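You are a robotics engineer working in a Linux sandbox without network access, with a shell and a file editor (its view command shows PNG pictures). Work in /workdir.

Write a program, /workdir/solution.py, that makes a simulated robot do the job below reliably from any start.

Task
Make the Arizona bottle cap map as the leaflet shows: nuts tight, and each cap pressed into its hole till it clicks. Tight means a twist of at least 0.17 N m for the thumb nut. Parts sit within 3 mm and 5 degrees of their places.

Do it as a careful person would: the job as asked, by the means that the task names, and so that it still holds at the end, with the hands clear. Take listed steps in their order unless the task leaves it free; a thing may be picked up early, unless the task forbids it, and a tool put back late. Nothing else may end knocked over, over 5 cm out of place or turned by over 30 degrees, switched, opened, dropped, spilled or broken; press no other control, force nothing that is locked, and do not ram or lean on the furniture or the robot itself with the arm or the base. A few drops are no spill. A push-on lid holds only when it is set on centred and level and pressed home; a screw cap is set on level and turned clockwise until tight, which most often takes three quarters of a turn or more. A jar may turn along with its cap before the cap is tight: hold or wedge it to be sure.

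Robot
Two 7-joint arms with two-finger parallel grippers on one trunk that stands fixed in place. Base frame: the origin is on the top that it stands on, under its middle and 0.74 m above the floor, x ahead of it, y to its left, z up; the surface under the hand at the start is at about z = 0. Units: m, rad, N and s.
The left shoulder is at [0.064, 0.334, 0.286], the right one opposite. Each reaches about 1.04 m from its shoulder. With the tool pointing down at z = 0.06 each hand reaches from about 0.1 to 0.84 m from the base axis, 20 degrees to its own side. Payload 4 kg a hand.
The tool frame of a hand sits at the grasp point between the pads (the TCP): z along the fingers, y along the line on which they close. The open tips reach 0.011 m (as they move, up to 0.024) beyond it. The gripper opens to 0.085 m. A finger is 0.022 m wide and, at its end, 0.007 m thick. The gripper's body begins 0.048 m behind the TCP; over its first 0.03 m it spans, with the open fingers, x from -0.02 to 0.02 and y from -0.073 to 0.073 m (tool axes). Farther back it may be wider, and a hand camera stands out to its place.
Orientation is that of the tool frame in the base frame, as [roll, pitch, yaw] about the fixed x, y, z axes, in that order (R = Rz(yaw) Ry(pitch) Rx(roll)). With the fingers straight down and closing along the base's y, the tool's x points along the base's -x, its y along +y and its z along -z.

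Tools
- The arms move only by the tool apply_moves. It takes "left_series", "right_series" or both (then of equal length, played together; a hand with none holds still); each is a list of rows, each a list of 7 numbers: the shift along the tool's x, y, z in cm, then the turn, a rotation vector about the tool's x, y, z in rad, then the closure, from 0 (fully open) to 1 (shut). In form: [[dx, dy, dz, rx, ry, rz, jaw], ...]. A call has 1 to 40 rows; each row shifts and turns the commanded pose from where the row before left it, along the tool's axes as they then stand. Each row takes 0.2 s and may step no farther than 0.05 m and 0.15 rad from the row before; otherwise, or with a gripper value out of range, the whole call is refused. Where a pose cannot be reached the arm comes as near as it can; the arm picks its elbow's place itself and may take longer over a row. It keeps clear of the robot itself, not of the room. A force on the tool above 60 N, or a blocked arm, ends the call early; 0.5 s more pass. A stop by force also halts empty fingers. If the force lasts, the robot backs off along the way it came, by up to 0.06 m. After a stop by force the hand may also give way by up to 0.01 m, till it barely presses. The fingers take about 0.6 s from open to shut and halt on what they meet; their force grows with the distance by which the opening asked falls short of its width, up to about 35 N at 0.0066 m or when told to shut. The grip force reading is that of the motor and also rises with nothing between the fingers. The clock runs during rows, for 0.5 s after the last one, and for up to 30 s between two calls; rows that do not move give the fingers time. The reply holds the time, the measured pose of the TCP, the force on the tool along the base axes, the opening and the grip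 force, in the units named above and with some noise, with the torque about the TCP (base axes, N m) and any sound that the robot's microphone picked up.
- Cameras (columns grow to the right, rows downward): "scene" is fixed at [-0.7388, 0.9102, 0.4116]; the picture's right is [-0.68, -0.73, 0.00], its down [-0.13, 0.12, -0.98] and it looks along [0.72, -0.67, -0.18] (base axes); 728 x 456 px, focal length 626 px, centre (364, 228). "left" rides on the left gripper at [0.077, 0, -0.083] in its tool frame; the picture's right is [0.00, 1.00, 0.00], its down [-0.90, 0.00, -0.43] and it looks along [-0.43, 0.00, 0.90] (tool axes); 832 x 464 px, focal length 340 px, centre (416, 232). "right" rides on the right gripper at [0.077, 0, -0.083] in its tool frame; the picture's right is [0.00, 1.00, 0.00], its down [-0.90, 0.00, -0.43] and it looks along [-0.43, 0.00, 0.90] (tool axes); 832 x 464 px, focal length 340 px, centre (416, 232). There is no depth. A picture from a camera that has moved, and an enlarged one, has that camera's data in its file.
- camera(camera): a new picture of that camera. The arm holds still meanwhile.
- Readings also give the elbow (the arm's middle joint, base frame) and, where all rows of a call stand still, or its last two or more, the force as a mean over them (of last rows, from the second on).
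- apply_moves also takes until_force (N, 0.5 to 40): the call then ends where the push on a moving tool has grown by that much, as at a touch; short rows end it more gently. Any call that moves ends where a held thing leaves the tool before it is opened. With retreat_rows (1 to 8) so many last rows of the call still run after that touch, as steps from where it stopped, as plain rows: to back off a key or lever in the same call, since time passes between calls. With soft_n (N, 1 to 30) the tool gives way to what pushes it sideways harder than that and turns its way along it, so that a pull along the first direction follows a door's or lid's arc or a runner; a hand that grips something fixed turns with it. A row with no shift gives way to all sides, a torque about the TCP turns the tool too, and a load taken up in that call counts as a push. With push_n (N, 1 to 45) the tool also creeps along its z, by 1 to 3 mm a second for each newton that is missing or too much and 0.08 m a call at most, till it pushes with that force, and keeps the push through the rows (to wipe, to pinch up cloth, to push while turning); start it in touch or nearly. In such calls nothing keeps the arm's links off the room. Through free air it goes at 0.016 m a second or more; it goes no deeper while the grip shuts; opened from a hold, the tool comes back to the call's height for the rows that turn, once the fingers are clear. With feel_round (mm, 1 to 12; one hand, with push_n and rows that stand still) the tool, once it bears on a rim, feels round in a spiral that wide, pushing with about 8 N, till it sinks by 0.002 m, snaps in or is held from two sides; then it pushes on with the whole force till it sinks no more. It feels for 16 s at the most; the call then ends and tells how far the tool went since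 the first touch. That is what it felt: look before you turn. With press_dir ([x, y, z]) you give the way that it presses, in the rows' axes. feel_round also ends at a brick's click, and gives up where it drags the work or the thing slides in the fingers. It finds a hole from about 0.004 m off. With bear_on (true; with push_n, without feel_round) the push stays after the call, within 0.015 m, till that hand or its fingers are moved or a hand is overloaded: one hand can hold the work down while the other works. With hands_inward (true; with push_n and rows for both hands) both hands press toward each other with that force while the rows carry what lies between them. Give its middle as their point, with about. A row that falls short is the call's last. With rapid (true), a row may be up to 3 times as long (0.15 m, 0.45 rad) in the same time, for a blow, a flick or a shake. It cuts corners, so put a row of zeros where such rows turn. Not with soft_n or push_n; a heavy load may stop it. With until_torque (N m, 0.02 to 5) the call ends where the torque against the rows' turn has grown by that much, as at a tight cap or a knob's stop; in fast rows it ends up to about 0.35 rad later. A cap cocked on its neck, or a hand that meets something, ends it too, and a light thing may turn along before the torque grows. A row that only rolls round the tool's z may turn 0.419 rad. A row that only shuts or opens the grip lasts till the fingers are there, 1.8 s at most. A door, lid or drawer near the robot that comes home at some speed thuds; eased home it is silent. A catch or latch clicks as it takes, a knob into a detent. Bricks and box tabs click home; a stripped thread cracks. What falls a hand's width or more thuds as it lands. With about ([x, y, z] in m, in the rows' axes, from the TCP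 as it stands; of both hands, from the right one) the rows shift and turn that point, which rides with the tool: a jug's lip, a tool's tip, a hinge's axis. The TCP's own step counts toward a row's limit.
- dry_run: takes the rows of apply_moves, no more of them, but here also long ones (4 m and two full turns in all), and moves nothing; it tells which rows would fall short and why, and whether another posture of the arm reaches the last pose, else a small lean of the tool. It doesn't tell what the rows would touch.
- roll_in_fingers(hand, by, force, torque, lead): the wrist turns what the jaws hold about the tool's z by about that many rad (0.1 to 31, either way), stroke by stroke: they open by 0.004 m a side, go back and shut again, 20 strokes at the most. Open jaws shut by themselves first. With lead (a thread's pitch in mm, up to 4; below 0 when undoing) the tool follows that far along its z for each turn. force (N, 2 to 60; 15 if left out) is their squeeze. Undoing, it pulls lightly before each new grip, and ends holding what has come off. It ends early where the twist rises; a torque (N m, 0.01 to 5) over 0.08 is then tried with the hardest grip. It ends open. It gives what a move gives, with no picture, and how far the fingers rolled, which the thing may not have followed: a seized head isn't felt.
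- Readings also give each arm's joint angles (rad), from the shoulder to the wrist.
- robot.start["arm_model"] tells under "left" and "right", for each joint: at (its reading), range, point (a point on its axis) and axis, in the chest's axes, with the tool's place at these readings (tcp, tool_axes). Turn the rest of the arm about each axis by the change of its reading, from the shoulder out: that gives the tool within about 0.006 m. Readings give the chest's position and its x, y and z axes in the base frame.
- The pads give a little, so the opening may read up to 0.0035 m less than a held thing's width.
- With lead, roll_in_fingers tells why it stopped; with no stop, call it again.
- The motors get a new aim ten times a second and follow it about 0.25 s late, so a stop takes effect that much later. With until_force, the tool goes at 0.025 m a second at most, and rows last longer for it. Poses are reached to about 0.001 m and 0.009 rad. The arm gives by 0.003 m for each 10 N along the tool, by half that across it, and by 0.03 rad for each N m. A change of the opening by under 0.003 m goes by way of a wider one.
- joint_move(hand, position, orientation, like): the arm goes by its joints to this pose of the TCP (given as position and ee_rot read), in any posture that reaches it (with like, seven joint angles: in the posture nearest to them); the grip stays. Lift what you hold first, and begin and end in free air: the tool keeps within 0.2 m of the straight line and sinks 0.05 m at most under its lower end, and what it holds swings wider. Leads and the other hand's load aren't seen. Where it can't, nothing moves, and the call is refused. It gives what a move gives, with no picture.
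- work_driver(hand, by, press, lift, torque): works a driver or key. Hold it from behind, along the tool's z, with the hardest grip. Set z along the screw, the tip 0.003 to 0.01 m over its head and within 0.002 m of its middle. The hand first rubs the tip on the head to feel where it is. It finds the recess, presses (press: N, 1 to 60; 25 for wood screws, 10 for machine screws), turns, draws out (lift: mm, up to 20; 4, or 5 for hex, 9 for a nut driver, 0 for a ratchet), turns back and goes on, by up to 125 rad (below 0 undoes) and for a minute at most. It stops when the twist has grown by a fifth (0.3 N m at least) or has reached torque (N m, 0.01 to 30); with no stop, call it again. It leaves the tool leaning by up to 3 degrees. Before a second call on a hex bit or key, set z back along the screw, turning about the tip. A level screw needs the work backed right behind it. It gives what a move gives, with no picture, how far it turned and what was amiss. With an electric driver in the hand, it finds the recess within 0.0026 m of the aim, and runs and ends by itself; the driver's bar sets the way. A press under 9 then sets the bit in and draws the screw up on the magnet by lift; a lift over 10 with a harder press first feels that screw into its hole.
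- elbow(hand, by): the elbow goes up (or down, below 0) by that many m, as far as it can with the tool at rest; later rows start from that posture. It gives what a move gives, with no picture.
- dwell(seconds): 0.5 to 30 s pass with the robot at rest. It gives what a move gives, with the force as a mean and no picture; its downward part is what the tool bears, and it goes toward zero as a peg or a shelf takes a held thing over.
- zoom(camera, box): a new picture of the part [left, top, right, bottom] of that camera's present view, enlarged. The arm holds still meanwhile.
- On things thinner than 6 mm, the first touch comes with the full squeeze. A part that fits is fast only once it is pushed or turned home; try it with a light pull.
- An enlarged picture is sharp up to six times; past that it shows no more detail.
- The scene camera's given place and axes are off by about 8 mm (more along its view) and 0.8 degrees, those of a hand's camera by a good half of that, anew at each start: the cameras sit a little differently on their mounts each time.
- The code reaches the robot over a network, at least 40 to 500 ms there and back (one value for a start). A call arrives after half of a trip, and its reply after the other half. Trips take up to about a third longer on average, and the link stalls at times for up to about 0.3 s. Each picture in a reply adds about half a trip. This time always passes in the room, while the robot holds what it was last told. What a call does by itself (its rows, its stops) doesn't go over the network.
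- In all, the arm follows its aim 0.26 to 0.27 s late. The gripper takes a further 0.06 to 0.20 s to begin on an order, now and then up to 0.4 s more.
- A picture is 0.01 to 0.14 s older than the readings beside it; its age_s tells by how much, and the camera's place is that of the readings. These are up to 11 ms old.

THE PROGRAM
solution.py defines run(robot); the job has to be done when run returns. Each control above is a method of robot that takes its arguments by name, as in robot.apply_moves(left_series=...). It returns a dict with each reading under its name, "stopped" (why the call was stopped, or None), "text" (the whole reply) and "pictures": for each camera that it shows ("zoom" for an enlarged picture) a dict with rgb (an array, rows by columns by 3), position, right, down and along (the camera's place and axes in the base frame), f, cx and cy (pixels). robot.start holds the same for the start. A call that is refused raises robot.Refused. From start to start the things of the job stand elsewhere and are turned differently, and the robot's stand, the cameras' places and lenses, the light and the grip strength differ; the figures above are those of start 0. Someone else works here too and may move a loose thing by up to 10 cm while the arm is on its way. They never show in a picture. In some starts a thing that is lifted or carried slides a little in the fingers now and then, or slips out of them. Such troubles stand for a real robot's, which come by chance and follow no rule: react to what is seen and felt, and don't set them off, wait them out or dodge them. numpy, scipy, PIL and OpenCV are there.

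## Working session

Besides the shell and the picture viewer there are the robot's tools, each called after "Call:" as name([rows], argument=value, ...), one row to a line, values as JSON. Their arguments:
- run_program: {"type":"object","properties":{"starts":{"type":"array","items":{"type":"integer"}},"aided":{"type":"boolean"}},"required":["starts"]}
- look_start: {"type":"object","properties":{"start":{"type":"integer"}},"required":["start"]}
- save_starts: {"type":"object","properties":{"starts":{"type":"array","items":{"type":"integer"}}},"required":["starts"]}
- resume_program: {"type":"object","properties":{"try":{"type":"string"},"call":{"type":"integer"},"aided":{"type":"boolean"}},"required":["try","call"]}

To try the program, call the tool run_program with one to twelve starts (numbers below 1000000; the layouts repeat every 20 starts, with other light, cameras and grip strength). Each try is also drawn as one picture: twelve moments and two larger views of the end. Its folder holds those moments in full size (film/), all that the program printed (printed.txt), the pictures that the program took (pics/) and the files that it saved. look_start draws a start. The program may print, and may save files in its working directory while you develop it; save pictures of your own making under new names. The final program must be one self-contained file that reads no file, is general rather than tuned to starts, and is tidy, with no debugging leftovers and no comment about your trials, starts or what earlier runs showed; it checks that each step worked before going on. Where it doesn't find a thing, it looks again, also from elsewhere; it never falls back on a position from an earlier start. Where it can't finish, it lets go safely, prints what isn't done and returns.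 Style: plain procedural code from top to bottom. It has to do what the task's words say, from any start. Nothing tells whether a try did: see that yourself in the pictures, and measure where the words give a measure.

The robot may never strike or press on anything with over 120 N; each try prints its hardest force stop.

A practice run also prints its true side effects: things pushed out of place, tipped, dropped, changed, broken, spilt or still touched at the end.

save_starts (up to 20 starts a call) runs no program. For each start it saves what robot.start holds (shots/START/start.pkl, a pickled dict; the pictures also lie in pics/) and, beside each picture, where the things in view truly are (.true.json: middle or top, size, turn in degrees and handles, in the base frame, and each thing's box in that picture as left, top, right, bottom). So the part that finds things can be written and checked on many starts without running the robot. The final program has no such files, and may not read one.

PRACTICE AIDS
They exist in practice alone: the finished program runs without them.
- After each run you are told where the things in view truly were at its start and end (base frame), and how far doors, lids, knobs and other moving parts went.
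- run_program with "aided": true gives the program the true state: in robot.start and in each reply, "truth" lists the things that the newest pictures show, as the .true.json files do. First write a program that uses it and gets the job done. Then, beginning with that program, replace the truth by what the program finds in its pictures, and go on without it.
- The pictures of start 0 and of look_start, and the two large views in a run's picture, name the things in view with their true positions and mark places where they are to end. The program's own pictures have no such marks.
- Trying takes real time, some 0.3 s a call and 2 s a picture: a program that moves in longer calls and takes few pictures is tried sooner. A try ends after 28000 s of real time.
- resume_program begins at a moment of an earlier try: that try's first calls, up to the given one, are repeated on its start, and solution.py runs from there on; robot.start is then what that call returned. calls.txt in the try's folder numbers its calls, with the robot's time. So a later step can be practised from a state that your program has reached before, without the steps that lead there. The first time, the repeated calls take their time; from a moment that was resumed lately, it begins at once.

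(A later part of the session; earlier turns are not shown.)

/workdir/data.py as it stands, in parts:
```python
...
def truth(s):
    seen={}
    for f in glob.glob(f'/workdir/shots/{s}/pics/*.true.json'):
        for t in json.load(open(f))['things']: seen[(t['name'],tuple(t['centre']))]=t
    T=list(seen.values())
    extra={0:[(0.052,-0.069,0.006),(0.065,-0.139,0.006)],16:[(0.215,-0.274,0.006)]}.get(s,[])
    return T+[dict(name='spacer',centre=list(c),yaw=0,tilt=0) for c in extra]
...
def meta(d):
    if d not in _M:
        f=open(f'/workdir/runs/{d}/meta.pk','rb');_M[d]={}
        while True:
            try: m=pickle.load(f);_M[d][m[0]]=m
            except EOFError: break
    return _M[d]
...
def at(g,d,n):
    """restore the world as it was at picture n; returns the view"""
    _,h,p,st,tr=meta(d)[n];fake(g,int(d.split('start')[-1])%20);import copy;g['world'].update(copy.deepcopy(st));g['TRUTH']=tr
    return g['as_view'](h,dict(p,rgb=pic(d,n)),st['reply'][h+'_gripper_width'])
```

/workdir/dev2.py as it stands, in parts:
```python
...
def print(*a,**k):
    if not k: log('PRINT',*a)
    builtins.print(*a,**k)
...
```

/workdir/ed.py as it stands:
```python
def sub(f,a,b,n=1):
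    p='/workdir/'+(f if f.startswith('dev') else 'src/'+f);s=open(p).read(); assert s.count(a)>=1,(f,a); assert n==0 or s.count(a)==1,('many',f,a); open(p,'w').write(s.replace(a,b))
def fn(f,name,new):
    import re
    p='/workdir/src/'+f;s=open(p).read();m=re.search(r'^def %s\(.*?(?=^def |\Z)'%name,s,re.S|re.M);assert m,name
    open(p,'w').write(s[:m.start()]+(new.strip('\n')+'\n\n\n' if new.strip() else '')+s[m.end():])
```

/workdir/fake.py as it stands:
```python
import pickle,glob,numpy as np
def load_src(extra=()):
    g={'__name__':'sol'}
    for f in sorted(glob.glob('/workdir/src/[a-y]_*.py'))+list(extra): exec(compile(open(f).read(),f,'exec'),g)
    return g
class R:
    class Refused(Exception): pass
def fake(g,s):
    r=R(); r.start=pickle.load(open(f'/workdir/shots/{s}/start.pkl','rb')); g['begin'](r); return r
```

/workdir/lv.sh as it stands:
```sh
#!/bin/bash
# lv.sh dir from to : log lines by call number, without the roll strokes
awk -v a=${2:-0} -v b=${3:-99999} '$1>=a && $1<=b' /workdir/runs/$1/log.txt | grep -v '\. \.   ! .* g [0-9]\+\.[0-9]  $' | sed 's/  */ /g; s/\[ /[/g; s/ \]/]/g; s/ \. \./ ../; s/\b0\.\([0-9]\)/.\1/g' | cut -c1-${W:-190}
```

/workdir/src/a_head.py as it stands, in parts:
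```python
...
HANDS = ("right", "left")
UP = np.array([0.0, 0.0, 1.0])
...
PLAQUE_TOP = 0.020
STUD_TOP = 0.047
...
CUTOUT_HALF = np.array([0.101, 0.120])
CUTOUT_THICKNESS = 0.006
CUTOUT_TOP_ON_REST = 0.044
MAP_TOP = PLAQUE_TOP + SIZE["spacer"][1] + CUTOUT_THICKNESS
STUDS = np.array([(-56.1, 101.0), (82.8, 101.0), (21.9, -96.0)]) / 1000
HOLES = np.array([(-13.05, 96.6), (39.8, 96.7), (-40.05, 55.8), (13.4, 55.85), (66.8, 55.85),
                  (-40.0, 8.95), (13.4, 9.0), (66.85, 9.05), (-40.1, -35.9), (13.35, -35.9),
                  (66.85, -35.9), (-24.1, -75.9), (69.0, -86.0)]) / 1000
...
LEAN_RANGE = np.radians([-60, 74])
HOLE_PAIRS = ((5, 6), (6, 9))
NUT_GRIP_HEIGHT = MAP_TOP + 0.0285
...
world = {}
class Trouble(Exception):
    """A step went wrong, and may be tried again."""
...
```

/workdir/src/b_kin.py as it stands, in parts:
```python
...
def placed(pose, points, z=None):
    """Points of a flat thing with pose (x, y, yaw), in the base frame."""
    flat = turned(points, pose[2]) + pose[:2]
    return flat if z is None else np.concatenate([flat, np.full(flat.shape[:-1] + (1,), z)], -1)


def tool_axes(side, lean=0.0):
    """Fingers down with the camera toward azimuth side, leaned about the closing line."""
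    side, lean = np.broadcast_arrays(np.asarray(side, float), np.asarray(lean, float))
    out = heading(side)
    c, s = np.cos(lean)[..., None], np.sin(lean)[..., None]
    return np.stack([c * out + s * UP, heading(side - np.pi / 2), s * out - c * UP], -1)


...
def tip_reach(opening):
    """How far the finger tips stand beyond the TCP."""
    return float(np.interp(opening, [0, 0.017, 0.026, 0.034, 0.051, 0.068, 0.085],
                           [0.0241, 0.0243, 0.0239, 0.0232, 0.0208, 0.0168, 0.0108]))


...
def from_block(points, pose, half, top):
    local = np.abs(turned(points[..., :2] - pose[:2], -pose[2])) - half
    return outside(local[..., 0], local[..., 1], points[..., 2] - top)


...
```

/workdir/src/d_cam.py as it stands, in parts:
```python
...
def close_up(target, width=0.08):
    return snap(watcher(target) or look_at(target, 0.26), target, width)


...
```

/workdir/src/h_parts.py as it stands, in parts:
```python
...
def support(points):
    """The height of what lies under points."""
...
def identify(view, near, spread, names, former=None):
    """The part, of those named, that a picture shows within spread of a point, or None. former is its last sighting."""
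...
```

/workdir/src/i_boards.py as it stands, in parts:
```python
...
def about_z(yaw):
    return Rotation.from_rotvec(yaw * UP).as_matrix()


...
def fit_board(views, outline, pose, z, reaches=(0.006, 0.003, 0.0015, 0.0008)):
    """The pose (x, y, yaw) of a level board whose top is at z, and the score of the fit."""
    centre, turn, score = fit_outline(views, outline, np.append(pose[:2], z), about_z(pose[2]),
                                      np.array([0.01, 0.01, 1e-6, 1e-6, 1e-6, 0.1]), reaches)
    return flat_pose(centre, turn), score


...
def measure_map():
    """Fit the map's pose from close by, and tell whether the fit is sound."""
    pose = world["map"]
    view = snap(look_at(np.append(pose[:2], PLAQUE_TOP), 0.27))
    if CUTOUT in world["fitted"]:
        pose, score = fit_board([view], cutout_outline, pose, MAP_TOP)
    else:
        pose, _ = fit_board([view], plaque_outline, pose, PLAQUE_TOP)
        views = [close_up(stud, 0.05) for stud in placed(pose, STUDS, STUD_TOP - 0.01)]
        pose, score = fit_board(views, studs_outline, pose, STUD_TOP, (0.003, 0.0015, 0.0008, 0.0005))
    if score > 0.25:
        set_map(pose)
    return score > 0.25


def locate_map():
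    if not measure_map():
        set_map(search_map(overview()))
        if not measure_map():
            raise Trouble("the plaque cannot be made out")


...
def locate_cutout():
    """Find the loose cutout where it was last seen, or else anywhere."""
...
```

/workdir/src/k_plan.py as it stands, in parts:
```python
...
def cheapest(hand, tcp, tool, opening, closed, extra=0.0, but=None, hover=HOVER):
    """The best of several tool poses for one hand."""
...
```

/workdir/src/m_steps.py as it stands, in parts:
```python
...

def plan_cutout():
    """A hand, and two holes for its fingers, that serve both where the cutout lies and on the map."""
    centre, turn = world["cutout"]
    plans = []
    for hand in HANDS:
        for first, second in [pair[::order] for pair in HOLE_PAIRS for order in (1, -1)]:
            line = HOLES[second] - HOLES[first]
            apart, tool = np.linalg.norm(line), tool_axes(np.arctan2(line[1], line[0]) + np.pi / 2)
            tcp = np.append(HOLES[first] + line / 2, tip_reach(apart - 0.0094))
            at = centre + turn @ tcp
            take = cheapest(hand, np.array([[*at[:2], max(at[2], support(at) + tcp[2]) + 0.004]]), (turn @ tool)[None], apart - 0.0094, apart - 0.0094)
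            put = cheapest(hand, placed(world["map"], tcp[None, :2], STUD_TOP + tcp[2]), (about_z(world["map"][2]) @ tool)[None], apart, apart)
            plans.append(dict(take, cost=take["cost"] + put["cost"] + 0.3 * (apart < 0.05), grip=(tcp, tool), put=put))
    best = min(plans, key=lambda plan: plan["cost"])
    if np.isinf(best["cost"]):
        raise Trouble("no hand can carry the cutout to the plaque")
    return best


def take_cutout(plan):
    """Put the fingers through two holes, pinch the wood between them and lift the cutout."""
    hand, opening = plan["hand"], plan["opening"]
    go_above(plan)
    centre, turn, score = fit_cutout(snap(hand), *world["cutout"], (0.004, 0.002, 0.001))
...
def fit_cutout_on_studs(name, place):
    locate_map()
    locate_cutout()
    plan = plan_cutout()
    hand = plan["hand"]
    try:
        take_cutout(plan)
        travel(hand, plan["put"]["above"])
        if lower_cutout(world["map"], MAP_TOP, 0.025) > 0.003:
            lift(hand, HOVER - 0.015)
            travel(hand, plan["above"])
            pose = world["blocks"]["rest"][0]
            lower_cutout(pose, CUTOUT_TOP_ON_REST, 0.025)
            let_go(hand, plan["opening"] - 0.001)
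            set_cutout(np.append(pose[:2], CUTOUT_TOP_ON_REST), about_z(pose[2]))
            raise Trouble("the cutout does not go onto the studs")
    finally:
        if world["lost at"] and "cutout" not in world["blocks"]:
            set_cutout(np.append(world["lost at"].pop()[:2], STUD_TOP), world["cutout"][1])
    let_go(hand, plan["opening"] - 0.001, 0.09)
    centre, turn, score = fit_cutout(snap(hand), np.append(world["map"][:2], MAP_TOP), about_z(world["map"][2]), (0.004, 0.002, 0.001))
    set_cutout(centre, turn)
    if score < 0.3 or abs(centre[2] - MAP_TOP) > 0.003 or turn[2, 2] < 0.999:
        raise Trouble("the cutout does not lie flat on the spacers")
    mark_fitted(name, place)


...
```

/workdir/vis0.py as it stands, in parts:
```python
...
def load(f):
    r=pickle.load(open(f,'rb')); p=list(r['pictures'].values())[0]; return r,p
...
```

```bash
cd /workdir && cat > t26.py <<'E'
from data import *
g=load_src();W=g['world'];UP=g['UP']
def layout(s):
    fake(g,s);S=pickle.load(open('/workdir/scenes.pkl','rb'))[s]
    for k in ('leaflet','side wall','back wall'): W[k]=S[k]
    T=truth(s);pl=[t for t in T if 'plaque' in t['name']][0];cu=[t for t in T if 'cutout' in t['name']][0]
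    W['blocks']['tray']=S['blocks']['tray'];c=np.array([*cu['centre'][:2],np.radians(cu['yaw'])])
    W['blocks']['rest']=(c,g['CUTOUT_HALF'],.038);g['set_cutout'](np.append(c[:2],.044),g['about_z'](c[2]))
    p=np.array([*pl['centre'][:2],np.radians(pl['yaw'])]);g['set_map'](np.append(g['placed'](p,g['MAP_ON_PLAQUE']),p[2]))
if __name__=='__main__':
  for s in range(20):
    layout(s);W['fitted']=[('spacer',k) for k in range(3)];g['set_map'](W['map'])
    try: p=g['plan_cutout']();r='%s %.2f put %.2f'%(p['hand'],p['cost'],p['put']['cost'])
    except g['Trouble'] as t: r='NONE'
    print(s,W['map'].round(2),g['flat_pose'](*W['cutout']).round(2),'leaflet',W['leaflet'][0].round(2),r)
E
python3 t26.py
```

```text
0 [ 0.28  0.05 -1.54] [ 0.26  0.32 -1.48] leaflet [ 0.43  0.05 -0.02] right 0.73 put 0.09
1 [ 0.32  0.11 -1.43] [ 0.31  0.38 -1.66] leaflet [0.48 0.1  0.02] left 0.78 put 0.22
2 [ 0.38  0.05 -1.61] [ 0.37  0.32 -1.48] leaflet [0.53 0.05 0.  ] left 0.41 put 0.18
3 [ 0.34  0.12 -1.69] [ 0.33  0.43 -1.36] leaflet [0.54 0.12 0.  ] left 0.52 put 0.19
4 [ 0.22  0.1  -1.57] [ 0.28  0.39 -1.1 ] leaflet [0.48 0.1  0.02] NONE
5 [ 0.33  0.11 -1.59] [ 0.33  0.38 -1.48] leaflet [0.49 0.07 0.02] left 0.63 put 0.20
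6 [ 0.33  0.02 -1.68] [ 0.38  0.29 -1.71] leaflet [0.53 0.   0.02] left 0.36 put 0.18
7 [ 0.32  0.06 -1.5 ] [ 0.33  0.32 -1.5 ] leaflet [0.48 0.05 0.  ] right 0.66 put 0.06
8 [ 0.34  0.1  -1.57] [ 0.3   0.38 -2.04] leaflet [0.48 0.1  0.  ] left 0.77 put 0.18
9 [ 0.29  0.05 -1.57] [ 0.25  0.3  -1.48] leaflet [0.44 0.04 0.  ] right 0.48 put 0.09
10 [ 0.33  0.13 -1.48] [ 0.28  0.42 -1.57] leaflet [0.47 0.1  0.  ] left 0.88 put 0.23
11 [0.25 0.12 1.62] [ 0.38  0.38 -1.55] leaflet [0.53 0.1  0.  ] left 0.48 put 0.31
12 [ 0.32  0.   -1.68] [ 0.29  0.31 -1.76] leaflet [0.48 0.02 0.02] right 0.37 put 0.09
13 [ 0.34  0.1  -1.57] [ 0.32  0.36 -1.64] leaflet [0.48 0.1  0.  ] left 0.66 put 0.19
14 [ 0.36  0.06 -1.47] [ 0.35  0.34 -1.55] leaflet [0.53 0.05 0.  ] left 0.53 put 0.19
15 [ 0.37  0.02 -1.62] [ 0.38  0.27 -1.59] leaflet [ 0.53 -0.    0.  ] left 0.39 put 0.19
16 [ 0.39  0.15 -1.57] [ 0.36  0.42 -1.48] leaflet [0.53 0.15 0.  ] left 0.35 put 0.17
17 [0.34 0.07 1.71] [ 0.38  0.33 -1.57] leaflet [0.53 0.05 0.  ] left 0.25 put 0.07
18 [0.35 0.11 1.69] [ 0.38  0.38 -1.69] leaflet [0.53 0.09 0.02] left 0.21 put 0.05
19 [ 0.32  0.13 -1.5 ] [ 0.33  0.38 -1.57] leaflet [0.48 0.1  0.  ] left 0.61 put 0.24
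```

```bash
cd /workdir && grep -n "INJECT\|PRINT" runs/037_start3/log.txt | cut -c1-150 | head -8; N=$(grep "INJECT drop cutout" runs/037_start3/log.txt | awk '{print $1}'); ./lv.sh 037_start3 $N $((N+16)); echo; N=$(grep "INJECT drop cutout" runs/037_start17/log.txt | awk '{print $1}'); ./lv.sh 037_start17 $N $((N+45)) | grep -v "fit_board"
```

```text
57: 122  248.8 . INJECT drop spacer [ 0.3316 -0.1157  0.0981]
58: 123  253.1 PRINT spacer 3: the spacer slipped out of the right hand
93: 186  342.9 . INJECT drop spacer [ 0.3213 -0.2324  0.0982]
94: 187  345.7 PRINT spacer 2: the spacer slipped out of the left hand
123: 241  418.3 . INJECT drop cutout [0.3445 0.1839 0.1267]
124: 242  422.4 PRINT cutout 1: the cutout slipped out of the left hand
143: 277  495.8 PRINT cutout 1: no hand can carry the cutout to the plaque
154: 293  517.6 PRINT cutout 1: no hand can carry the cutout to the plaque
 241 418.3 . INJECT drop cutout [.3445 .1839 .1267]
 242 422.4 PRINT cutout 1: the cutout slipped out of the left hand
 242 422.4 > back_off [.4331 .1203 .039]
 242 422.4 > locate_map
 244 424.0 . = fit_board [V244] [.3356 .1196 -1.6974] .0200 -> [[.3349 .1206 -1.6925],.5039] 
 248 426.4 . = fit_board [V245,V246,V248] [.3349 .1206 -1.6925] .0470 [.0030,.0015,.0008,.0005] -> [[.3365 .1198 -1.7032],.2110] 
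 248 426.4 . > overview

 302 516.0 . INJECT drop cutout [.3793 .278 .1184]
 303 518.5 PRINT cutout 1: the cutout slipped out of the left hand
 303 518.5 > back_off [.25 .0437 .039]
 303 518.5 > locate_map
 311 527.0 > fit_cutout_on_studs cutout 0
 311 527.0 . > locate_map
 319 534.8 . > locate_cutout
 321 537.2 .. = fit_cutout V321 [.3772 .2778 .047] z[.002 -.001 1.] -> [[.3812 .2785 .0484],z[.023 -.002 1.],.1158] 
 321 537.2 .. = fit_cutout V321 [.384 .288 .008] z[0. 0. 1.] [.0120,.0080,.0040,.0020,.0010] -> [[.3803 .289 -.0015],z[.132 -.077 .988],.1750] 
 321 537.2 .. = fit_cutout V321 [.375 .306 .025] z[0. 0. 1.] [.0120,.0080,.0040,.0020,.0010] -> [[.3793 .3059 .0448],z[.007 .002 1.],.6570] 
 321 537.2 .. = fit_cutout V321 [.378 .306 .04] z[0. 0. 1.] [.0120,.0080,.0040,.0020,.0010] -> [[.3794 .3059 .0448],z[.007 .003 1.],.6557] 
 321 537.2 .. = fit_cutout V321 [.381 .303 .055] z[0. 0. 1.] [.0120,.0080,.0040,.0020,.0010] -> [[.3794 .3059 .0448],z[.007 .002 1.],.6575] 
 321 537.2 . = plan_cutout -> plan(left .19 lean -0 side 4 tcp [.3876 .3198 .0717]) 
 321 537.2 . > take_cutout plan(left .19 lean -0 side 4 tcp [.3876 .3198 .0717])
 324 547.5 .. = fit_cutout V324 [.3794 .3059 .0448] z[.007 .002 1.] [.0040,.0020,.0010] -> [[.3797 .3057 .0441],z[.003 -.001 1.],.6668] 
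 339 572.1 . = fit_cutout V339 [-.0089 .0131 .0122] z[.003 .001 -1.] [.0040,.0020,.0010] -> [[-.0083 .0132 .0125],z[.005 .005 -1.],.6184] 
 341 579.7 . = lower_cutout [.3442 .0702 1.7115] .0380 .0250 -> -.0001 
 344 582.9 . = fit_cutout V344 [.3442 .0702 .038] z[0. 0. 1.] [.0040,.0020,.0010] -> [[.3444 .0698 .0382],z[-.002 .005 1.],.6708] 
 344 582.9 > fit_nut nut 1
 344 582.9 . = best_grip nut [.2326 .1381 .0455] .0000 -> plan(right .41 lean 0 side 120 tcp [.3593 -.4738 .0284]) 
```

View /workdir/runs/037_start3/film.png

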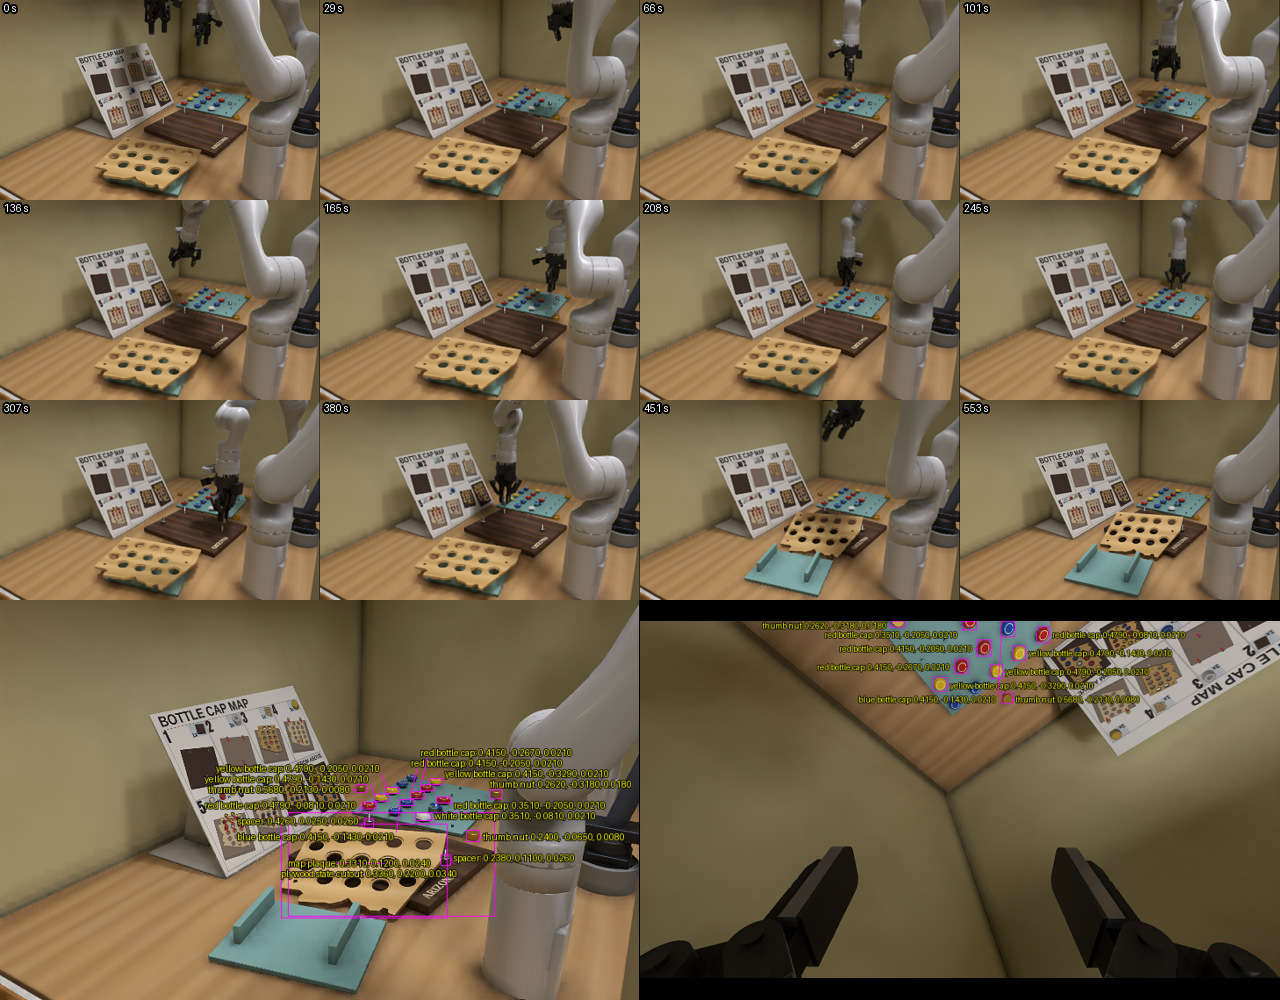

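```bash
cd /workdir && ./lv.sh 037_start3 249 278 | cut -c1-200 | tail -13; cat > t27.py <<'E'
from data import *
g=load_src();W=g['world'];UP=g['UP']
d='037_start3';n=max(meta(d));v=at(g,d,n);print(W['cutout'],W['blocks']['cutout'])
for k in range(13):
    c,T=W['cutout'];p=c+T@np.append(g['HOLES'][k],0);print(k,p)
E
python3 t27.py
```

```text
 268 487.3 > fit_cutout_on_studs cutout 0
 268 487.3 . > locate_map
 270 489.3 .. = fit_board [V270] [.3359 .1198 -1.6975] .0200 -> [[.3369 .1209 -1.6951],.5137] 
 275 494.1 .. = fit_board [V272,V273,V275] [.3369 .1209 -1.6951] .0470 [.0030,.0015,.0008,.0005] -> [[.3359 .1196 -1.6971],.3193] 
 275 494.1 . > locate_cutout
 277 495.8 .. = fit_cutout V277 [.3438 .1825 .047] z[.002 -.001 1.] -> [[.3446 .1837 .049],z[.067 -.079 .995],.0823] 
 277 495.8 .. = fit_cutout V277 [.339 .225 .008] z[0. 0. 1.] [.0120,.0080,.0040,.0020,.0010] -> [[.3359 .2206 .0376],z[-.004 .275 .961],.5872] 
 277 495.8 .. = fit_cutout V277 [.339 .225 .025] z[0. 0. 1.] [.0120,.0080,.0040,.0020,.0010] -> [[.3359 .2206 .0377],z[-.003 .276 .961],.5856] 
 277 495.8 .. = fit_cutout V277 [.336 .222 .04] z[0. 0. 1.] [.0120,.0080,.0040,.0020,.0010] -> [[.3359 .2205 .0377],z[-.003 .276 .961],.5863] 
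 277 495.8 .. = fit_cutout V277 [.336 .222 .055] z[0. 0. 1.] [.0120,.0080,.0040,.0020,.0010] -> [[.3364 .2225 .0453],z[-.066 .039 .997],.2381] 
 277 495.8 PRINT cutout 1: no hand can carry the cutout to the plaque
 277 495.8 > back_off [.4334 .1204 .039]
 277 495.8 > locate_map
(array([0.3362, 0.2209, 0.0384]), array([[ 0.2168,  0.9762, -0.0045],
       [-0.9384,  0.2097,  0.2748],
       [ 0.2692, -0.0553,  0.9615]])) (array([ 0.3362,  0.2209, -1.3437]), array([0.101, 0.12 ]), np.float64(0.07227437088148173))
0 [0.4277 0.2534 0.0296]
1 [0.4392 0.2038 0.0438]
2 [0.382  0.2702 0.0246]
3 [0.3936 0.22   0.039 ]
4 [0.4052 0.1699 0.0533]
5 [0.3363 0.2603 0.0272]
6 [0.3479 0.2102 0.0416]
7 [0.3595 0.1601 0.0559]
8 [0.2925 0.251  0.0296]
9 [0.3041 0.2008 0.044 ]
10 [0.3157 0.1506 0.0584]
11 [0.2569 0.2276 0.0362]
12 [0.2672 0.1381 0.0618]
```

```bash
cd /workdir && cat > /tmp/e.py <<'E'
from ed import *
sub('a_head.py','HOLE_PAIRS = ((5, 6), (6, 9))','HOLE_PAIRS = ((5, 6), (6, 7), (3, 6), (6, 9), (2, 3), (3, 4), (8, 9), (9, 10), (2, 5), (5, 8), (4, 7), (7, 10))')
sub('a_head.py','CUTOUT_THICKNESS = 0.006\n','CUTOUT_THICKNESS = 0.006\nCUTOUT_BALANCE = np.array([0.0075, 0.0044])\n')
fn('m_steps.py','plan_cutout','''
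def plan_cutout():
    """A hand, and two holes for its fingers, that serve both where the cutout lies and on the map."""
    centre, turn = world["cutout"]
    plans = []
    for first, second in [pair[::order] for pair in HOLE_PAIRS for order in (1, -1)]:
        line = HOLES[second] - HOLES[first]
        apart, tool = np.linalg.norm(line), tool_axes(np.arctan2(line[1], line[0]) + np.pi / 2)
        opening = apart - 0.0094
        tcp = np.append(HOLES[first] + line / 2, tip_reach(opening))
        at = centre + turn @ tcp
        at[2] = max(at[2], support(at) + tcp[2]) + 0.004 + 0.04 * np.hypot(*turn[2, :2])
        extra = 25 * np.linalg.norm(tcp[:2] - CUTOUT_BALANCE) + 0.3 * (apart < 0.05) + world["random"].uniform(0, 0.2)
        for hand in HANDS:
            take = cheapest(hand, at[None], (turn @ tool)[None], opening, opening)
            put = cheapest(hand, placed(world["map"], tcp[None, :2], STUD_TOP + tcp[2]),
                           (about_z(world["map"][2]) @ tool)[None], apart, apart)
            plans.append(dict(take, cost=take["cost"] + put["cost"] + extra, grip=(tcp, tool), put=put))
    best = min(plans, key=lambda plan: plan["cost"])
    if np.isinf(best["cost"]):
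        raise Trouble("no hand can carry the cutout to the plaque")
    return best
''')
E
PYTHONPATH=. python3 /tmp/e.py; cat > t28.py <<'E'
from t26 import *
import time
R=np.random.default_rng(1)
for s in range(20):
    out=[]
    for f in (0,.2,.4,.6,.8,1):
        layout(s);W['fitted']=[('spacer',k) for k in range(3)];g['set_map'](W['map']);a=g['flat_pose'](*W['cutout']);b=W['map'].copy();b[2]=a[2]+g['wrap'](b[2]-a[2]);c=a+f*(b-a)
        if f:
            c+=R.normal(0,[.015,.015,.1]);T=g['Rotation'].from_rotvec([*R.normal(0,.12,2),0]).as_matrix()@g['about_z'](c[2]);g['set_cutout'](np.append(c[:2],.04),T)
        t=time.time()
        try: p=g['plan_cutout']();out.append('%s%.1f/%.0f'%(p['hand'][0],p['cost'],1000*np.linalg.norm(p['grip'][0][:2]-g['CUTOUT_BALANCE'])))
        except g['Trouble']: out.append('NONE')
    print(s,*out,'%.1fs'%(time.time()-t))
E
python3 t28.py
```

```text
0 r1.0/33 r1.1/33 r0.8/21 r1.0/33 r2.1/66 NONE 1.2s
1 l1.4/21 r1.2/33 l0.9/33 l1.0/33 NONE NONE 0.9s
2 l1.1/21 l1.0/21 r1.0/21 r1.0/33 r2.1/66 NONE 1.0s
3 l1.2/21 l1.3/21 l1.0/21 l1.0/33 r2.1/66 NONE 1.1s
4 l1.8/33 r1.1/33 r1.0/33 r1.0/33 NONE NONE 0.9s
5 l1.3/21 r1.2/33 r0.9/21 r1.6/33 l2.1/66 NONE 1.0s
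6 r1.0/33 r1.0/21 r1.0/33 l1.0/33 r2.1/66 NONE 1.3s
7 r1.1/33 r1.0/21 l1.0/33 r2.1/66 r2.1/66 NONE 1.0s
8 l1.4/21 r1.1/33 r1.0/33 r1.4/33 r0.8/21 NONE 0.9s
9 r1.0/33 r1.0/33 r1.0/33 r2.2/66 r3.1/66 NONE 0.9s
10 l1.5/21 l1.2/21 r0.8/21 r1.1/33 l2.2/66 NONE 0.9s
11 l1.1/21 l1.1/21 r0.9/21 r2.0/51 NONE NONE 0.9s
12 r1.0/33 r0.8/21 r0.9/21 r1.0/33 NONE NONE 0.9s
13 r1.3/33 l1.1/21 l1.1/19 r1.8/19 l2.1/66 NONE 0.9s
14 l1.2/21 l0.9/33 r0.9/21 r0.9/21 r2.1/66 NONE 1.1s
15 r1.0/33 r1.0/21 l0.8/21 l1.0/33 l0.7/21 NONE 1.1s
16 l1.0/21 r1.0/33 l1.0/33 r1.0/33 r2.1/66 NONE 0.9s
17 l0.9/21 l0.9/21 l0.8/21 r1.9/55 NONE NONE 0.9s
18 l0.9/21 l1.0/21 l1.6/45 r1.8/51 l0.8/21 NONE 1.0s
19 l1.3/21 r1.0/33 l1.1/19 r1.0/19 r0.9/21 l0.8/21 1.7s
```

```bash
cd /workdir && cat > /tmp/e.py <<'E'
from ed import *
sub('m_steps.py','''            put = cheapest(hand, placed(world["map"], tcp[None, :2], STUD_TOP + tcp[2]),
                           (about_z(world["map"][2]) @ tool)[None], apart, apart)
''','''            put = cheapest(hand, placed(world["map"], tcp[None, :2], clear + tcp[2]),
                           (about_z(world["map"][2]) @ tool)[None], apart, apart)
''')
sub('m_steps.py','''    centre, turn = world["cutout"]
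    plans = []
''','''    centre, turn = world["cutout"]
    clear = max(STUD_TOP, world["blocks"]["cutout"][2] + 0.003)
    plans = []
''')
sub('m_steps.py','''    locate_map()
    locate_cutout()
    plan = plan_cutout()''','''    locate_cutout()
    locate_map()
    plan = plan_cutout()''')
sub('i_boards.py','''        pose, _ = fit_board([view], plaque_outline, pose, PLAQUE_TOP)
        views = [close_up(stud, 0.05) for stud in placed(pose, STUDS, STUD_TOP - 0.01)]
        pose, score = fit_board(views, studs_outline, pose, STUD_TOP, (0.003, 0.0015, 0.0008, 0.0005))
''','''        pose, score = fit_board([view], plaque_outline, pose, PLAQUE_TOP)
        studs = placed(pose, STUDS, STUD_TOP - 0.01)
        if from_block(studs, *world["blocks"]["cutout"]).min() > 0.02:
            views = [close_up(stud, 0.05) for stud in studs]
            pose, score = fit_board(views, studs_outline, pose, STUD_TOP, (0.003, 0.0015, 0.0008, 0.0005))
''')
sub('i_boards.py','"""Fit the map\'s pose from close by, and tell whether the fit is sound."""','"""Fit the map\'s pose from close by, best by studs that lie bare, and tell whether the fit is sound."""')
E
PYTHONPATH=. python3 /tmp/e.py; python3 t28.py | grep -c NONE;  python3 t28.py | head -5; N=$(grep "INJECT drop" runs/037_start8/log.txt | sed -n 2p | awk '{print $1}'); ./lv.sh 037_start8 $N $((N+50)) | grep -v "fit_board" | cut -c1-170 | head -40
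```

```text
0
0 r1.0/33 r1.1/33 r0.8/21 r0.8/21 r0.8/21 l0.7/21 2.0s
1 l1.4/21 r1.2/33 l0.7/21 l1.0/33 r1.1/21 l0.6/21 1.8s
2 l1.1/21 l1.0/21 r1.0/21 r0.8/21 r0.9/21 l0.7/21 1.8s
3 l1.2/21 l1.3/21 l1.0/21 r0.9/21 r0.9/21 r0.8/21 2.0s
4 l1.8/33 r1.1/33 r0.9/21 r0.9/21 r0.8/21 r0.9/21 1.7s
 153 321.6 . = pick spacer([.4838 -.1324 .0089][.68 .74 -0.] .40) plan(left 1.46 lean -30 side -134 tcp [.4793 -.1372 .0288]) -> True 
 153 321.6 . = plan_put [.4392 .0173 .026] -> plan(left .68 lean 60 side 30 tcp [.422 .0073 .0425]) 
 153 321.6 . INJECT drop spacer [.4316 -.017 .1002]
 154 324.9 PRINT spacer 2: the spacer slipped out of the left hand
 154 324.9 > back_off [.4392 .0173 .026]
 155 326.3 > locate_map
 162 334.5 > fit_spacer spacer 1
 164 337.4 . = seen_on_seat V164 spacer 1 -> None 
 164 337.4 . > inspect [[.4327 -.0167 .026]] .0450
 165 337.4 .. = identify V165 [.4327 -.0167 .026] .0450 [spacer] -> spacer([.4462 -.0363 .009][1. .08 .01] .53) 
 165 337.4 . = best_grip spacer [.4392 .0176 .026] .0000 -> plan(right inf lean 0 side 4 tcp [.4462 -.0363 .0267] INDIRECT) 
 165 337.4 . > inspect [[.4462 -.0363 .006]] .0450
 166 337.4 .. = identify V166 [.4462 -.0363 .006] .0450 [spacer] -> spacer([.4462 -.0363 .009][-1. -.08 -.01] .51) 
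 166 337.4 . = best_grip spacer [.4392 .0176 .026] .1500 -> plan(right inf lean 0 side -175 tcp [.4462 -.0363 .0267] INDIRECT) 
 166 337.4 . > inspect [[.4462 -.0363 .006]] .0450
 167 337.4 .. = identify V167 [.4462 -.0363 .006] .0450 [spacer] -> spacer([.4462 -.0363 .009][1. .08 0.] .53) 
 167 337.4 . = best_grip spacer [.4392 .0176 .026] .3000 -> plan(right inf lean 0 side 5 tcp [.4462 -.0363 .0267] INDIRECT) 
 167 337.4 . > inspect [[.4462 -.0363 .006]] .0450
 168 337.4 .. = identify V168 [.4462 -.0363 .006] .0450 [spacer] -> spacer([.4462 -.0363 .009][-1. -.08 -0.] .52) 
 168 337.4 . = best_grip spacer [.4392 .0176 .026] .4500 -> plan(right inf lean 0 side -175 tcp [.4462 -.0363 .0267] INDIRECT) 
 168 337.4 . > inspect [[.4462 -.0363 .006]] .0450
 169 337.4 .. = identify V169 [.4462 -.0363 .006] .0450 [spacer] -> spacer([.4462 -.0363 .009][1. .08 0.] .51) 
 169 337.4 . = best_grip spacer [.4392 .0176 .026] .6000 -> plan(right inf lean 0 side 5 tcp [.4462 -.0363 .0267] INDIRECT) 
 169 337.4 . > inspect [[.4462 -.0363 .006]] .0450
 170 337.4 .. = identify V170 [.4462 -.0363 .006] .0450 [spacer] -> spacer([.4462 -.0363 .009][1. .08 0.] .53) 
 170 337.4 . = best_grip spacer [.4392 .0176 .026] .7500 -> plan(right inf lean 0 side 5 tcp [.4462 -.0363 .0267] INDIRECT) 
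 170 337.4 . > inspect [[.4462 -.0363 .006]] .0450
 171 337.4 .. = identify V171 [.4462 -.0363 .006] .0450 [spacer] -> spacer([.4462 -.0363 .009][-1. -.08 -0.] .52) 
 171 337.4 . = best_grip spacer [.4392 .0176 .026] .9000 -> plan(right inf lean 0 side -175 tcp [.4462 -.0363 .0267] INDIRECT) 
 171 337.4 . > inspect [[.4462 -.0363 .006]] .0450
 172 337.4 .. = identify V172 [.4462 -.0363 .006] .0450 [spacer] -> spacer([.4462 -.0363 .009][-1. -.08 -0.] .53) 
 172 337.4 . = best_grip spacer [.4392 .0176 .026] 1.0500 -> plan(right inf lean 0 side -175 tcp [.4462 -.0363 .0267] INDIRECT) 
 172 337.4 . > inspect [[.4462 -.0363 .006]] .0450
 173 337.4 .. = identify V173 [.4462 -.0363 .006] .0450 [spacer] -> spacer([.4462 -.0364 .009][1. .08 0.] .52) 
 173 337.4 . = best_grip spacer [.4392 .0176 .026] 1.2000 -> plan(right inf lean 0 side 5 tcp [.4462 -.0364 .0267] INDIRECT) 
 173 337.4 . > inspect [[.4462 -.0364 .006]] .0450
 174 337.4 .. = identify V174 [.4462 -.0364 .006] .0450 [spacer] -> spacer([.4462 -.0363 .009][-1. -.08 -0.] .52) 
 174 337.4 . = best_grip spacer [.4392 .0176 .026] 1.3500 -> plan(right inf lean 0 side -175 tcp [.4462 -.0363 .0267] INDIRECT) 
 174 337.4 . > inspect [[.4462 -.0363 .006]] .0450
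 175 337.4 .. = identify V175 [.4462 -.0363 .006] .0450 [spacer] -> spacer([.4462 -.0363 .009][-1. -.08 -0.] .52) 
```

```bash
cd /workdir && cat > lv2.sh <<'E'
#!/bin/bash
# brief log: lv2.sh dir from to
./lv.sh $1 $2 $3 | grep -v "fit_board\|> inspect\|> locate_map\|> back_off\|> overview\|< overview\|< inspect\|identify.*-> None" | sed -E 's/^ ?([0-9]+) [0-9.]+ [. ]*/\1 /; s/identify (V[0-9]+) .* -> /id \1 /; s/best_grip [a-z]+ \[[^]]*\] [0-9.]+ -> /grip /; s/= pick .* -> /pick /; s/Mz [-.0-9]+ //; s/stopped.*left the tool.*/LEFT/; s/= //; s/tcp //' | cut -c1-${W:-130}
E
chmod +x lv2.sh; N=$(grep "> fit_cap" runs/037_start1/log.txt | head -1 | awk '{print $1}'); ./lv2.sh 037_start1 $N 560 | head -130
```

```text
195 fit_cutout V195 [.321 .1123 .038] z[0. 0. 1.] [.0040,.0020,.0010] -> [[.3214 .1116 .0386],z[.001 -0. 1.],.6711] 
195 > fit_cap red 2
195 grip plan(left .05 lean 0 side 30 [.4291 -.0805 .0384]) 
198 id V198 red([.4283 -.0809 .0212] .50) 
203 ! l z .0385 F [-.1, .2, -.2] w .0308 g 14.1 
205 pick True 
205 plan_put [.3707 .1597 .039] -> plan(left .06 lean 0 side 75 [.3707 .1596 .0636]) 
207 > lower_to_hole [.371 .1589 .039]
211 refit_held -> None held(red [-.0002 -.0002 .0176] ax [-.014 -.001 -1.])
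211 poise [.371 .1589 .039] .0180 .3000 -> [[.3713 .159 .0566],z[0. 0. -1.]] 
214 INJECT offset [.007 -.0046 0.]
218 > draw_into_hole left red 2
219 seen_on_seat V219 red 2 -> None 
219 PRINT red 3: the cap does not lie in its hole
221 > fit_cap red 2
222 seen_on_seat V222 red 2 -> None 
299 grip plan(right .24 lean 0 side 150 [.365 -.2044 .0384]) 
302 id V302 red([.3651 -.2043 .0212] .57) 
315 ! r z .0382 F [.2, -.6, .1] w .0307 g 12.3 
317 pick True 
317 plan_put [.3709 .1586 .039] -> plan(right .06 lean 0 side 135 [.3716 .1579 .0636]) 
319 > lower_to_hole [.3712 .1594 .039]
322 refit_held -> None held(red [0. .0002 .0176] ax [-.007 -.004 -1.])
322 poise [.3712 .1594 .039] .0180 .3000 -> [[.3711 .1592 .0566],z[-0. 0. -1.]] 
323 PRINT red 3: something lies in the cap's way
324 > set_down [.3712 .1594 .039]
325 refit_held -> None held(red [-.0001 .0007 .0181] ax [-.079 .019 -.997])
325 plan_set_down [.3712 .1594 .039] -> plan(right .59 lean -5 side 90 [.4284 -.079 .0395]) 
333 > fit_cap red 2
334 seen_on_seat V334 red 2 -> None 
334 grip plan(right .03 lean 0 side 75 [.4291 -.0805 .0384]) 
337 id V337 red([.4287 -.0795 .0212] .52) 
346 ! r z .0384 F [-.9, -.1, -.3] w .0311 g 14.6 
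348 pick True 
348 plan_put [.3714 .159 .039] -> plan(right .03 lean 0 side 75 [.3714 .1587 .0636]) 
350 > lower_to_hole [.3714 .1592 .039]
354 refit_held -> None held(red [-.0012 .0004 .0158] ax [.013 .012 -1.])
354 poise [.3714 .1592 .039] .0180 .3000 -> [[.3714 .1605 .0548],z[0. 0. -1.]] 
357 > draw_into_hole right red 2
358 seen_on_seat V358 red 2 -> None 
358 PRINT red 3: the cap does not lie in its hole
361 > fit_cap red 2
362 seen_on_seat V362 red 2 -> None 
439 grip plan(left .24 lean 0 side 150 [.3011 -.2043 .0384]) 
444 id V444 red([.3011 -.2047 .0212] .56) 
448 ! l z .0391 F [-.7, .8, 1.8] w .0304 g 15.0 
450 pick True 
450 plan_put [.3713 .1592 .039] -> plan(left .06 lean 0 side 180 [.3716 .1592 .0636]) 
452 > lower_to_hole [.3711 .1589 .039]
456 refit_held -> None held(red [.0009 .0004 .0184] ax [-.019 -0. -1.])
456 poise [.3711 .1589 .039] .0180 .3000 -> [[.372 .1585 .0574],z[-0. 0. -1.]] 
457 PRINT red 3: something lies in the cap's way
458 > set_down [.3711 .1589 .039]
459 refit_held -> None held(red [.0006 .0008 .0185] ax [-.046 .005 -.999])
459 plan_set_down [.3711 .1589 .039] -> plan(left .61 lean -3 side 165 [.4287 -.0813 .0398]) 
467 > fit_cap red 2
469 seen_on_seat V469 red 2 -> cap([.3725 .1586 .0469][.39 0. .92] .38) 
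472 > draw_into_hole left red 2
473 seen_on_seat V473 red 2 -> cap([.3723 .1589 .0469][.4 0. .92] .42) 
481 touch left [.3716 .1586 .0421] 18 -> .0451 
487 ! l z .0656 F [.5, -1.1, 1.9] w .0 g 22.2 stopped in row 24 (left hand): the force on the tool changed by as much as was asked
487 touch left [.3716 .1586 .0421] 30 -> .0415 
488 > fit_cap red 5
489 seen_on_seat V489 red 5 -> None 
489 grip plan(left .13 lean 0 side 165 [.4291 -.0805 .0384]) 
492 id V492 red([.4293 -.08 .0212] .55) 
498 ! l z .0387 F [1.6, -.1, -.2] w .0302 g 12.1 
500 pick True 
500 plan_put [.3252 .1523 .039] -> plan(left .15 lean 0 side 180 [.3257 .1523 .0636]) 
500 INJECT drop red [.3448 .1095 .1191]
501 PRINT red 6: the red slipped out of the left hand
503 > fit_cap red 5
505 seen_on_seat V505 red 5 -> None 
530 id V530 red([.376 .1023 .0469][.24 .26 .94] .43) 
```

```bash
cd /workdir && cat pv.py; python3 pv.py 3 0.55 037_start1 219 222 223 358 473 530
```

```text
import sys
from data import *
cols=int(sys.argv[1]);f=float(sys.argv[2]);ims=[]
for a in sys.argv[3:]:
    if 'start' in a: d=a;continue
    im=cv2.resize(pic(d,int(a)),None,fx=f,fy=f,interpolation=cv2.INTER_AREA); cv2.putText(im,d[4:].replace('start','s')+' '+a,(3,12),0,0.45,(0,255,0),1); ims.append(im)
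save('a.png',grid(ims,cols))
```

View /workdir/v/a.png

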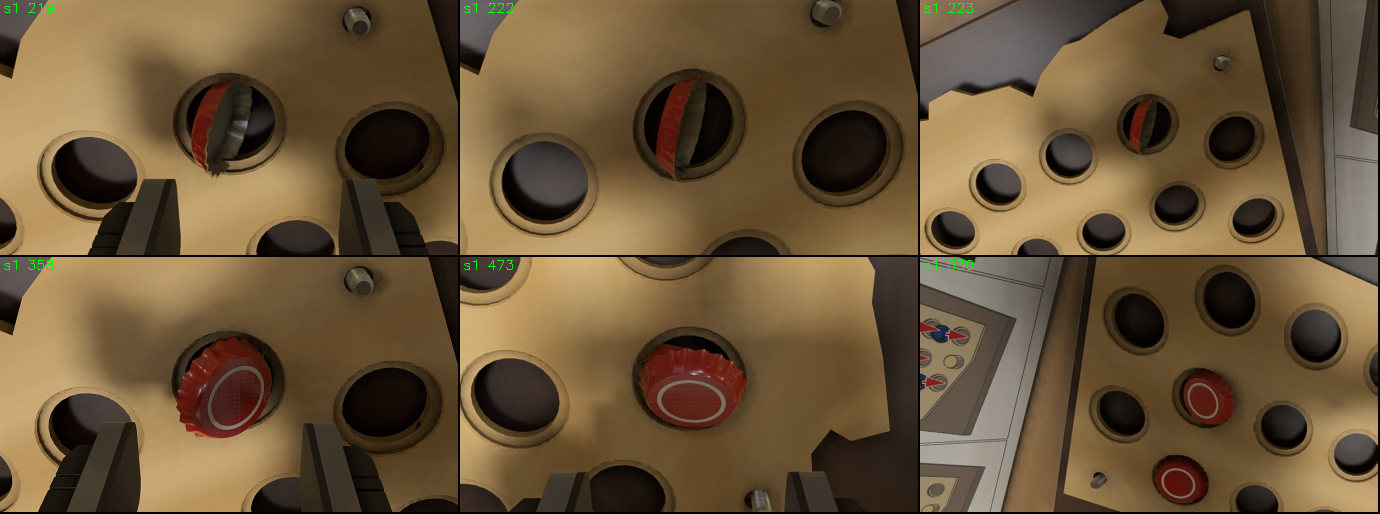

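```bash
cd /workdir && cat > tr.py <<'E'
import sys
from data import *
d=sys.argv[1];key=sys.argv[2];M=meta(d)
for n in map(int,sys.argv[3:]):
    n=min(M,key=lambda m:abs(m-n))
    print(n,[(t['name'][:6],t['centre'],'tilt',t.get('tilt')) for t in M[n][4] if key in t['name']])
E
python3 tr.py 037_start1 red 219 222 334 358 362 469 473 489 530; python3 - <<'E'
from data import *
M=meta('037_start1');print(M[219][4][0])
E
```

```text
219 [('red bo', [0.369, 0.16, 0.037], 'tilt', 113), ('red bo', [0.301, -0.205, 0.021], 'tilt', 0), ('red bo', [0.365, -0.205, 0.021], 'tilt', 0), ('red bo', [0.365, -0.267, 0.021], 'tilt', 0)]
222 [('red bo', [0.369, 0.16, 0.037], 'tilt', 113), ('red bo', [0.301, -0.205, 0.021], 'tilt', 0), ('red bo', [0.365, -0.205, 0.021], 'tilt', 0), ('red bo', [0.365, -0.267, 0.021], 'tilt', 0)]
334 [('red bo', [0.369, 0.159, 0.035], 'tilt', 115), ('red bo', [0.301, -0.205, 0.021], 'tilt', 0), ('red bo', [0.428, -0.08, 0.021], 'tilt', 0), ('red bo', [0.365, -0.267, 0.021], 'tilt', 0)]
358 [('red bo', [0.369, 0.159, 0.035], 'tilt', 115), ('red bo', [0.301, -0.205, 0.021], 'tilt', 0), ('red bo', [0.372, 0.159, 0.046], 'tilt', 37), ('red bo', [0.365, -0.267, 0.021], 'tilt', 0)]
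362 [('red bo', [0.369, 0.159, 0.035], 'tilt', 115), ('red bo', [0.301, -0.205, 0.021], 'tilt', 0), ('red bo', [0.372, 0.159, 0.046], 'tilt', 37), ('red bo', [0.365, -0.267, 0.021], 'tilt', 0)]
469 [('red bo', [0.369, 0.159, 0.034], 'tilt', 122), ('red bo', [0.429, -0.08, 0.021], 'tilt', 0), ('red bo', [0.372, 0.159, 0.045], 'tilt', 26), ('red bo', [0.365, -0.267, 0.021], 'tilt', 0)]
473 [('red bo', [0.369, 0.159, 0.034], 'tilt', 122), ('red bo', [0.429, -0.08, 0.021], 'tilt', 0), ('red bo', [0.372, 0.159, 0.045], 'tilt', 26), ('red bo', [0.365, -0.267, 0.021], 'tilt', 0)]
489 [('red bo', [0.375, 0.158, 0.023], 'tilt', 180), ('red bo', [0.429, -0.08, 0.021], 'tilt', 0), ('red bo', [0.372, 0.159, 0.039], 'tilt', 0), ('red bo', [0.365, -0.267, 0.021], 'tilt', 0)]
530 [('red bo', [0.375, 0.158, 0.023], 'tilt', 180), ('red bo', [0.377, 0.105, 0.04], 'tilt', 21), ('red bo', [0.372, 0.159, 0.039], 'tilt', 0), ('red bo', [0.365, -0.267, 0.021], 'tilt', 0)]
{'name': 'map plaque', 'centre': [0.316, 0.11, 0.024], 'size': [0.25, 0.28, 0.047], 'yaw': -82.0, 'tilt': 0, 'foot_top_z': [0.0, 0.047]}
```

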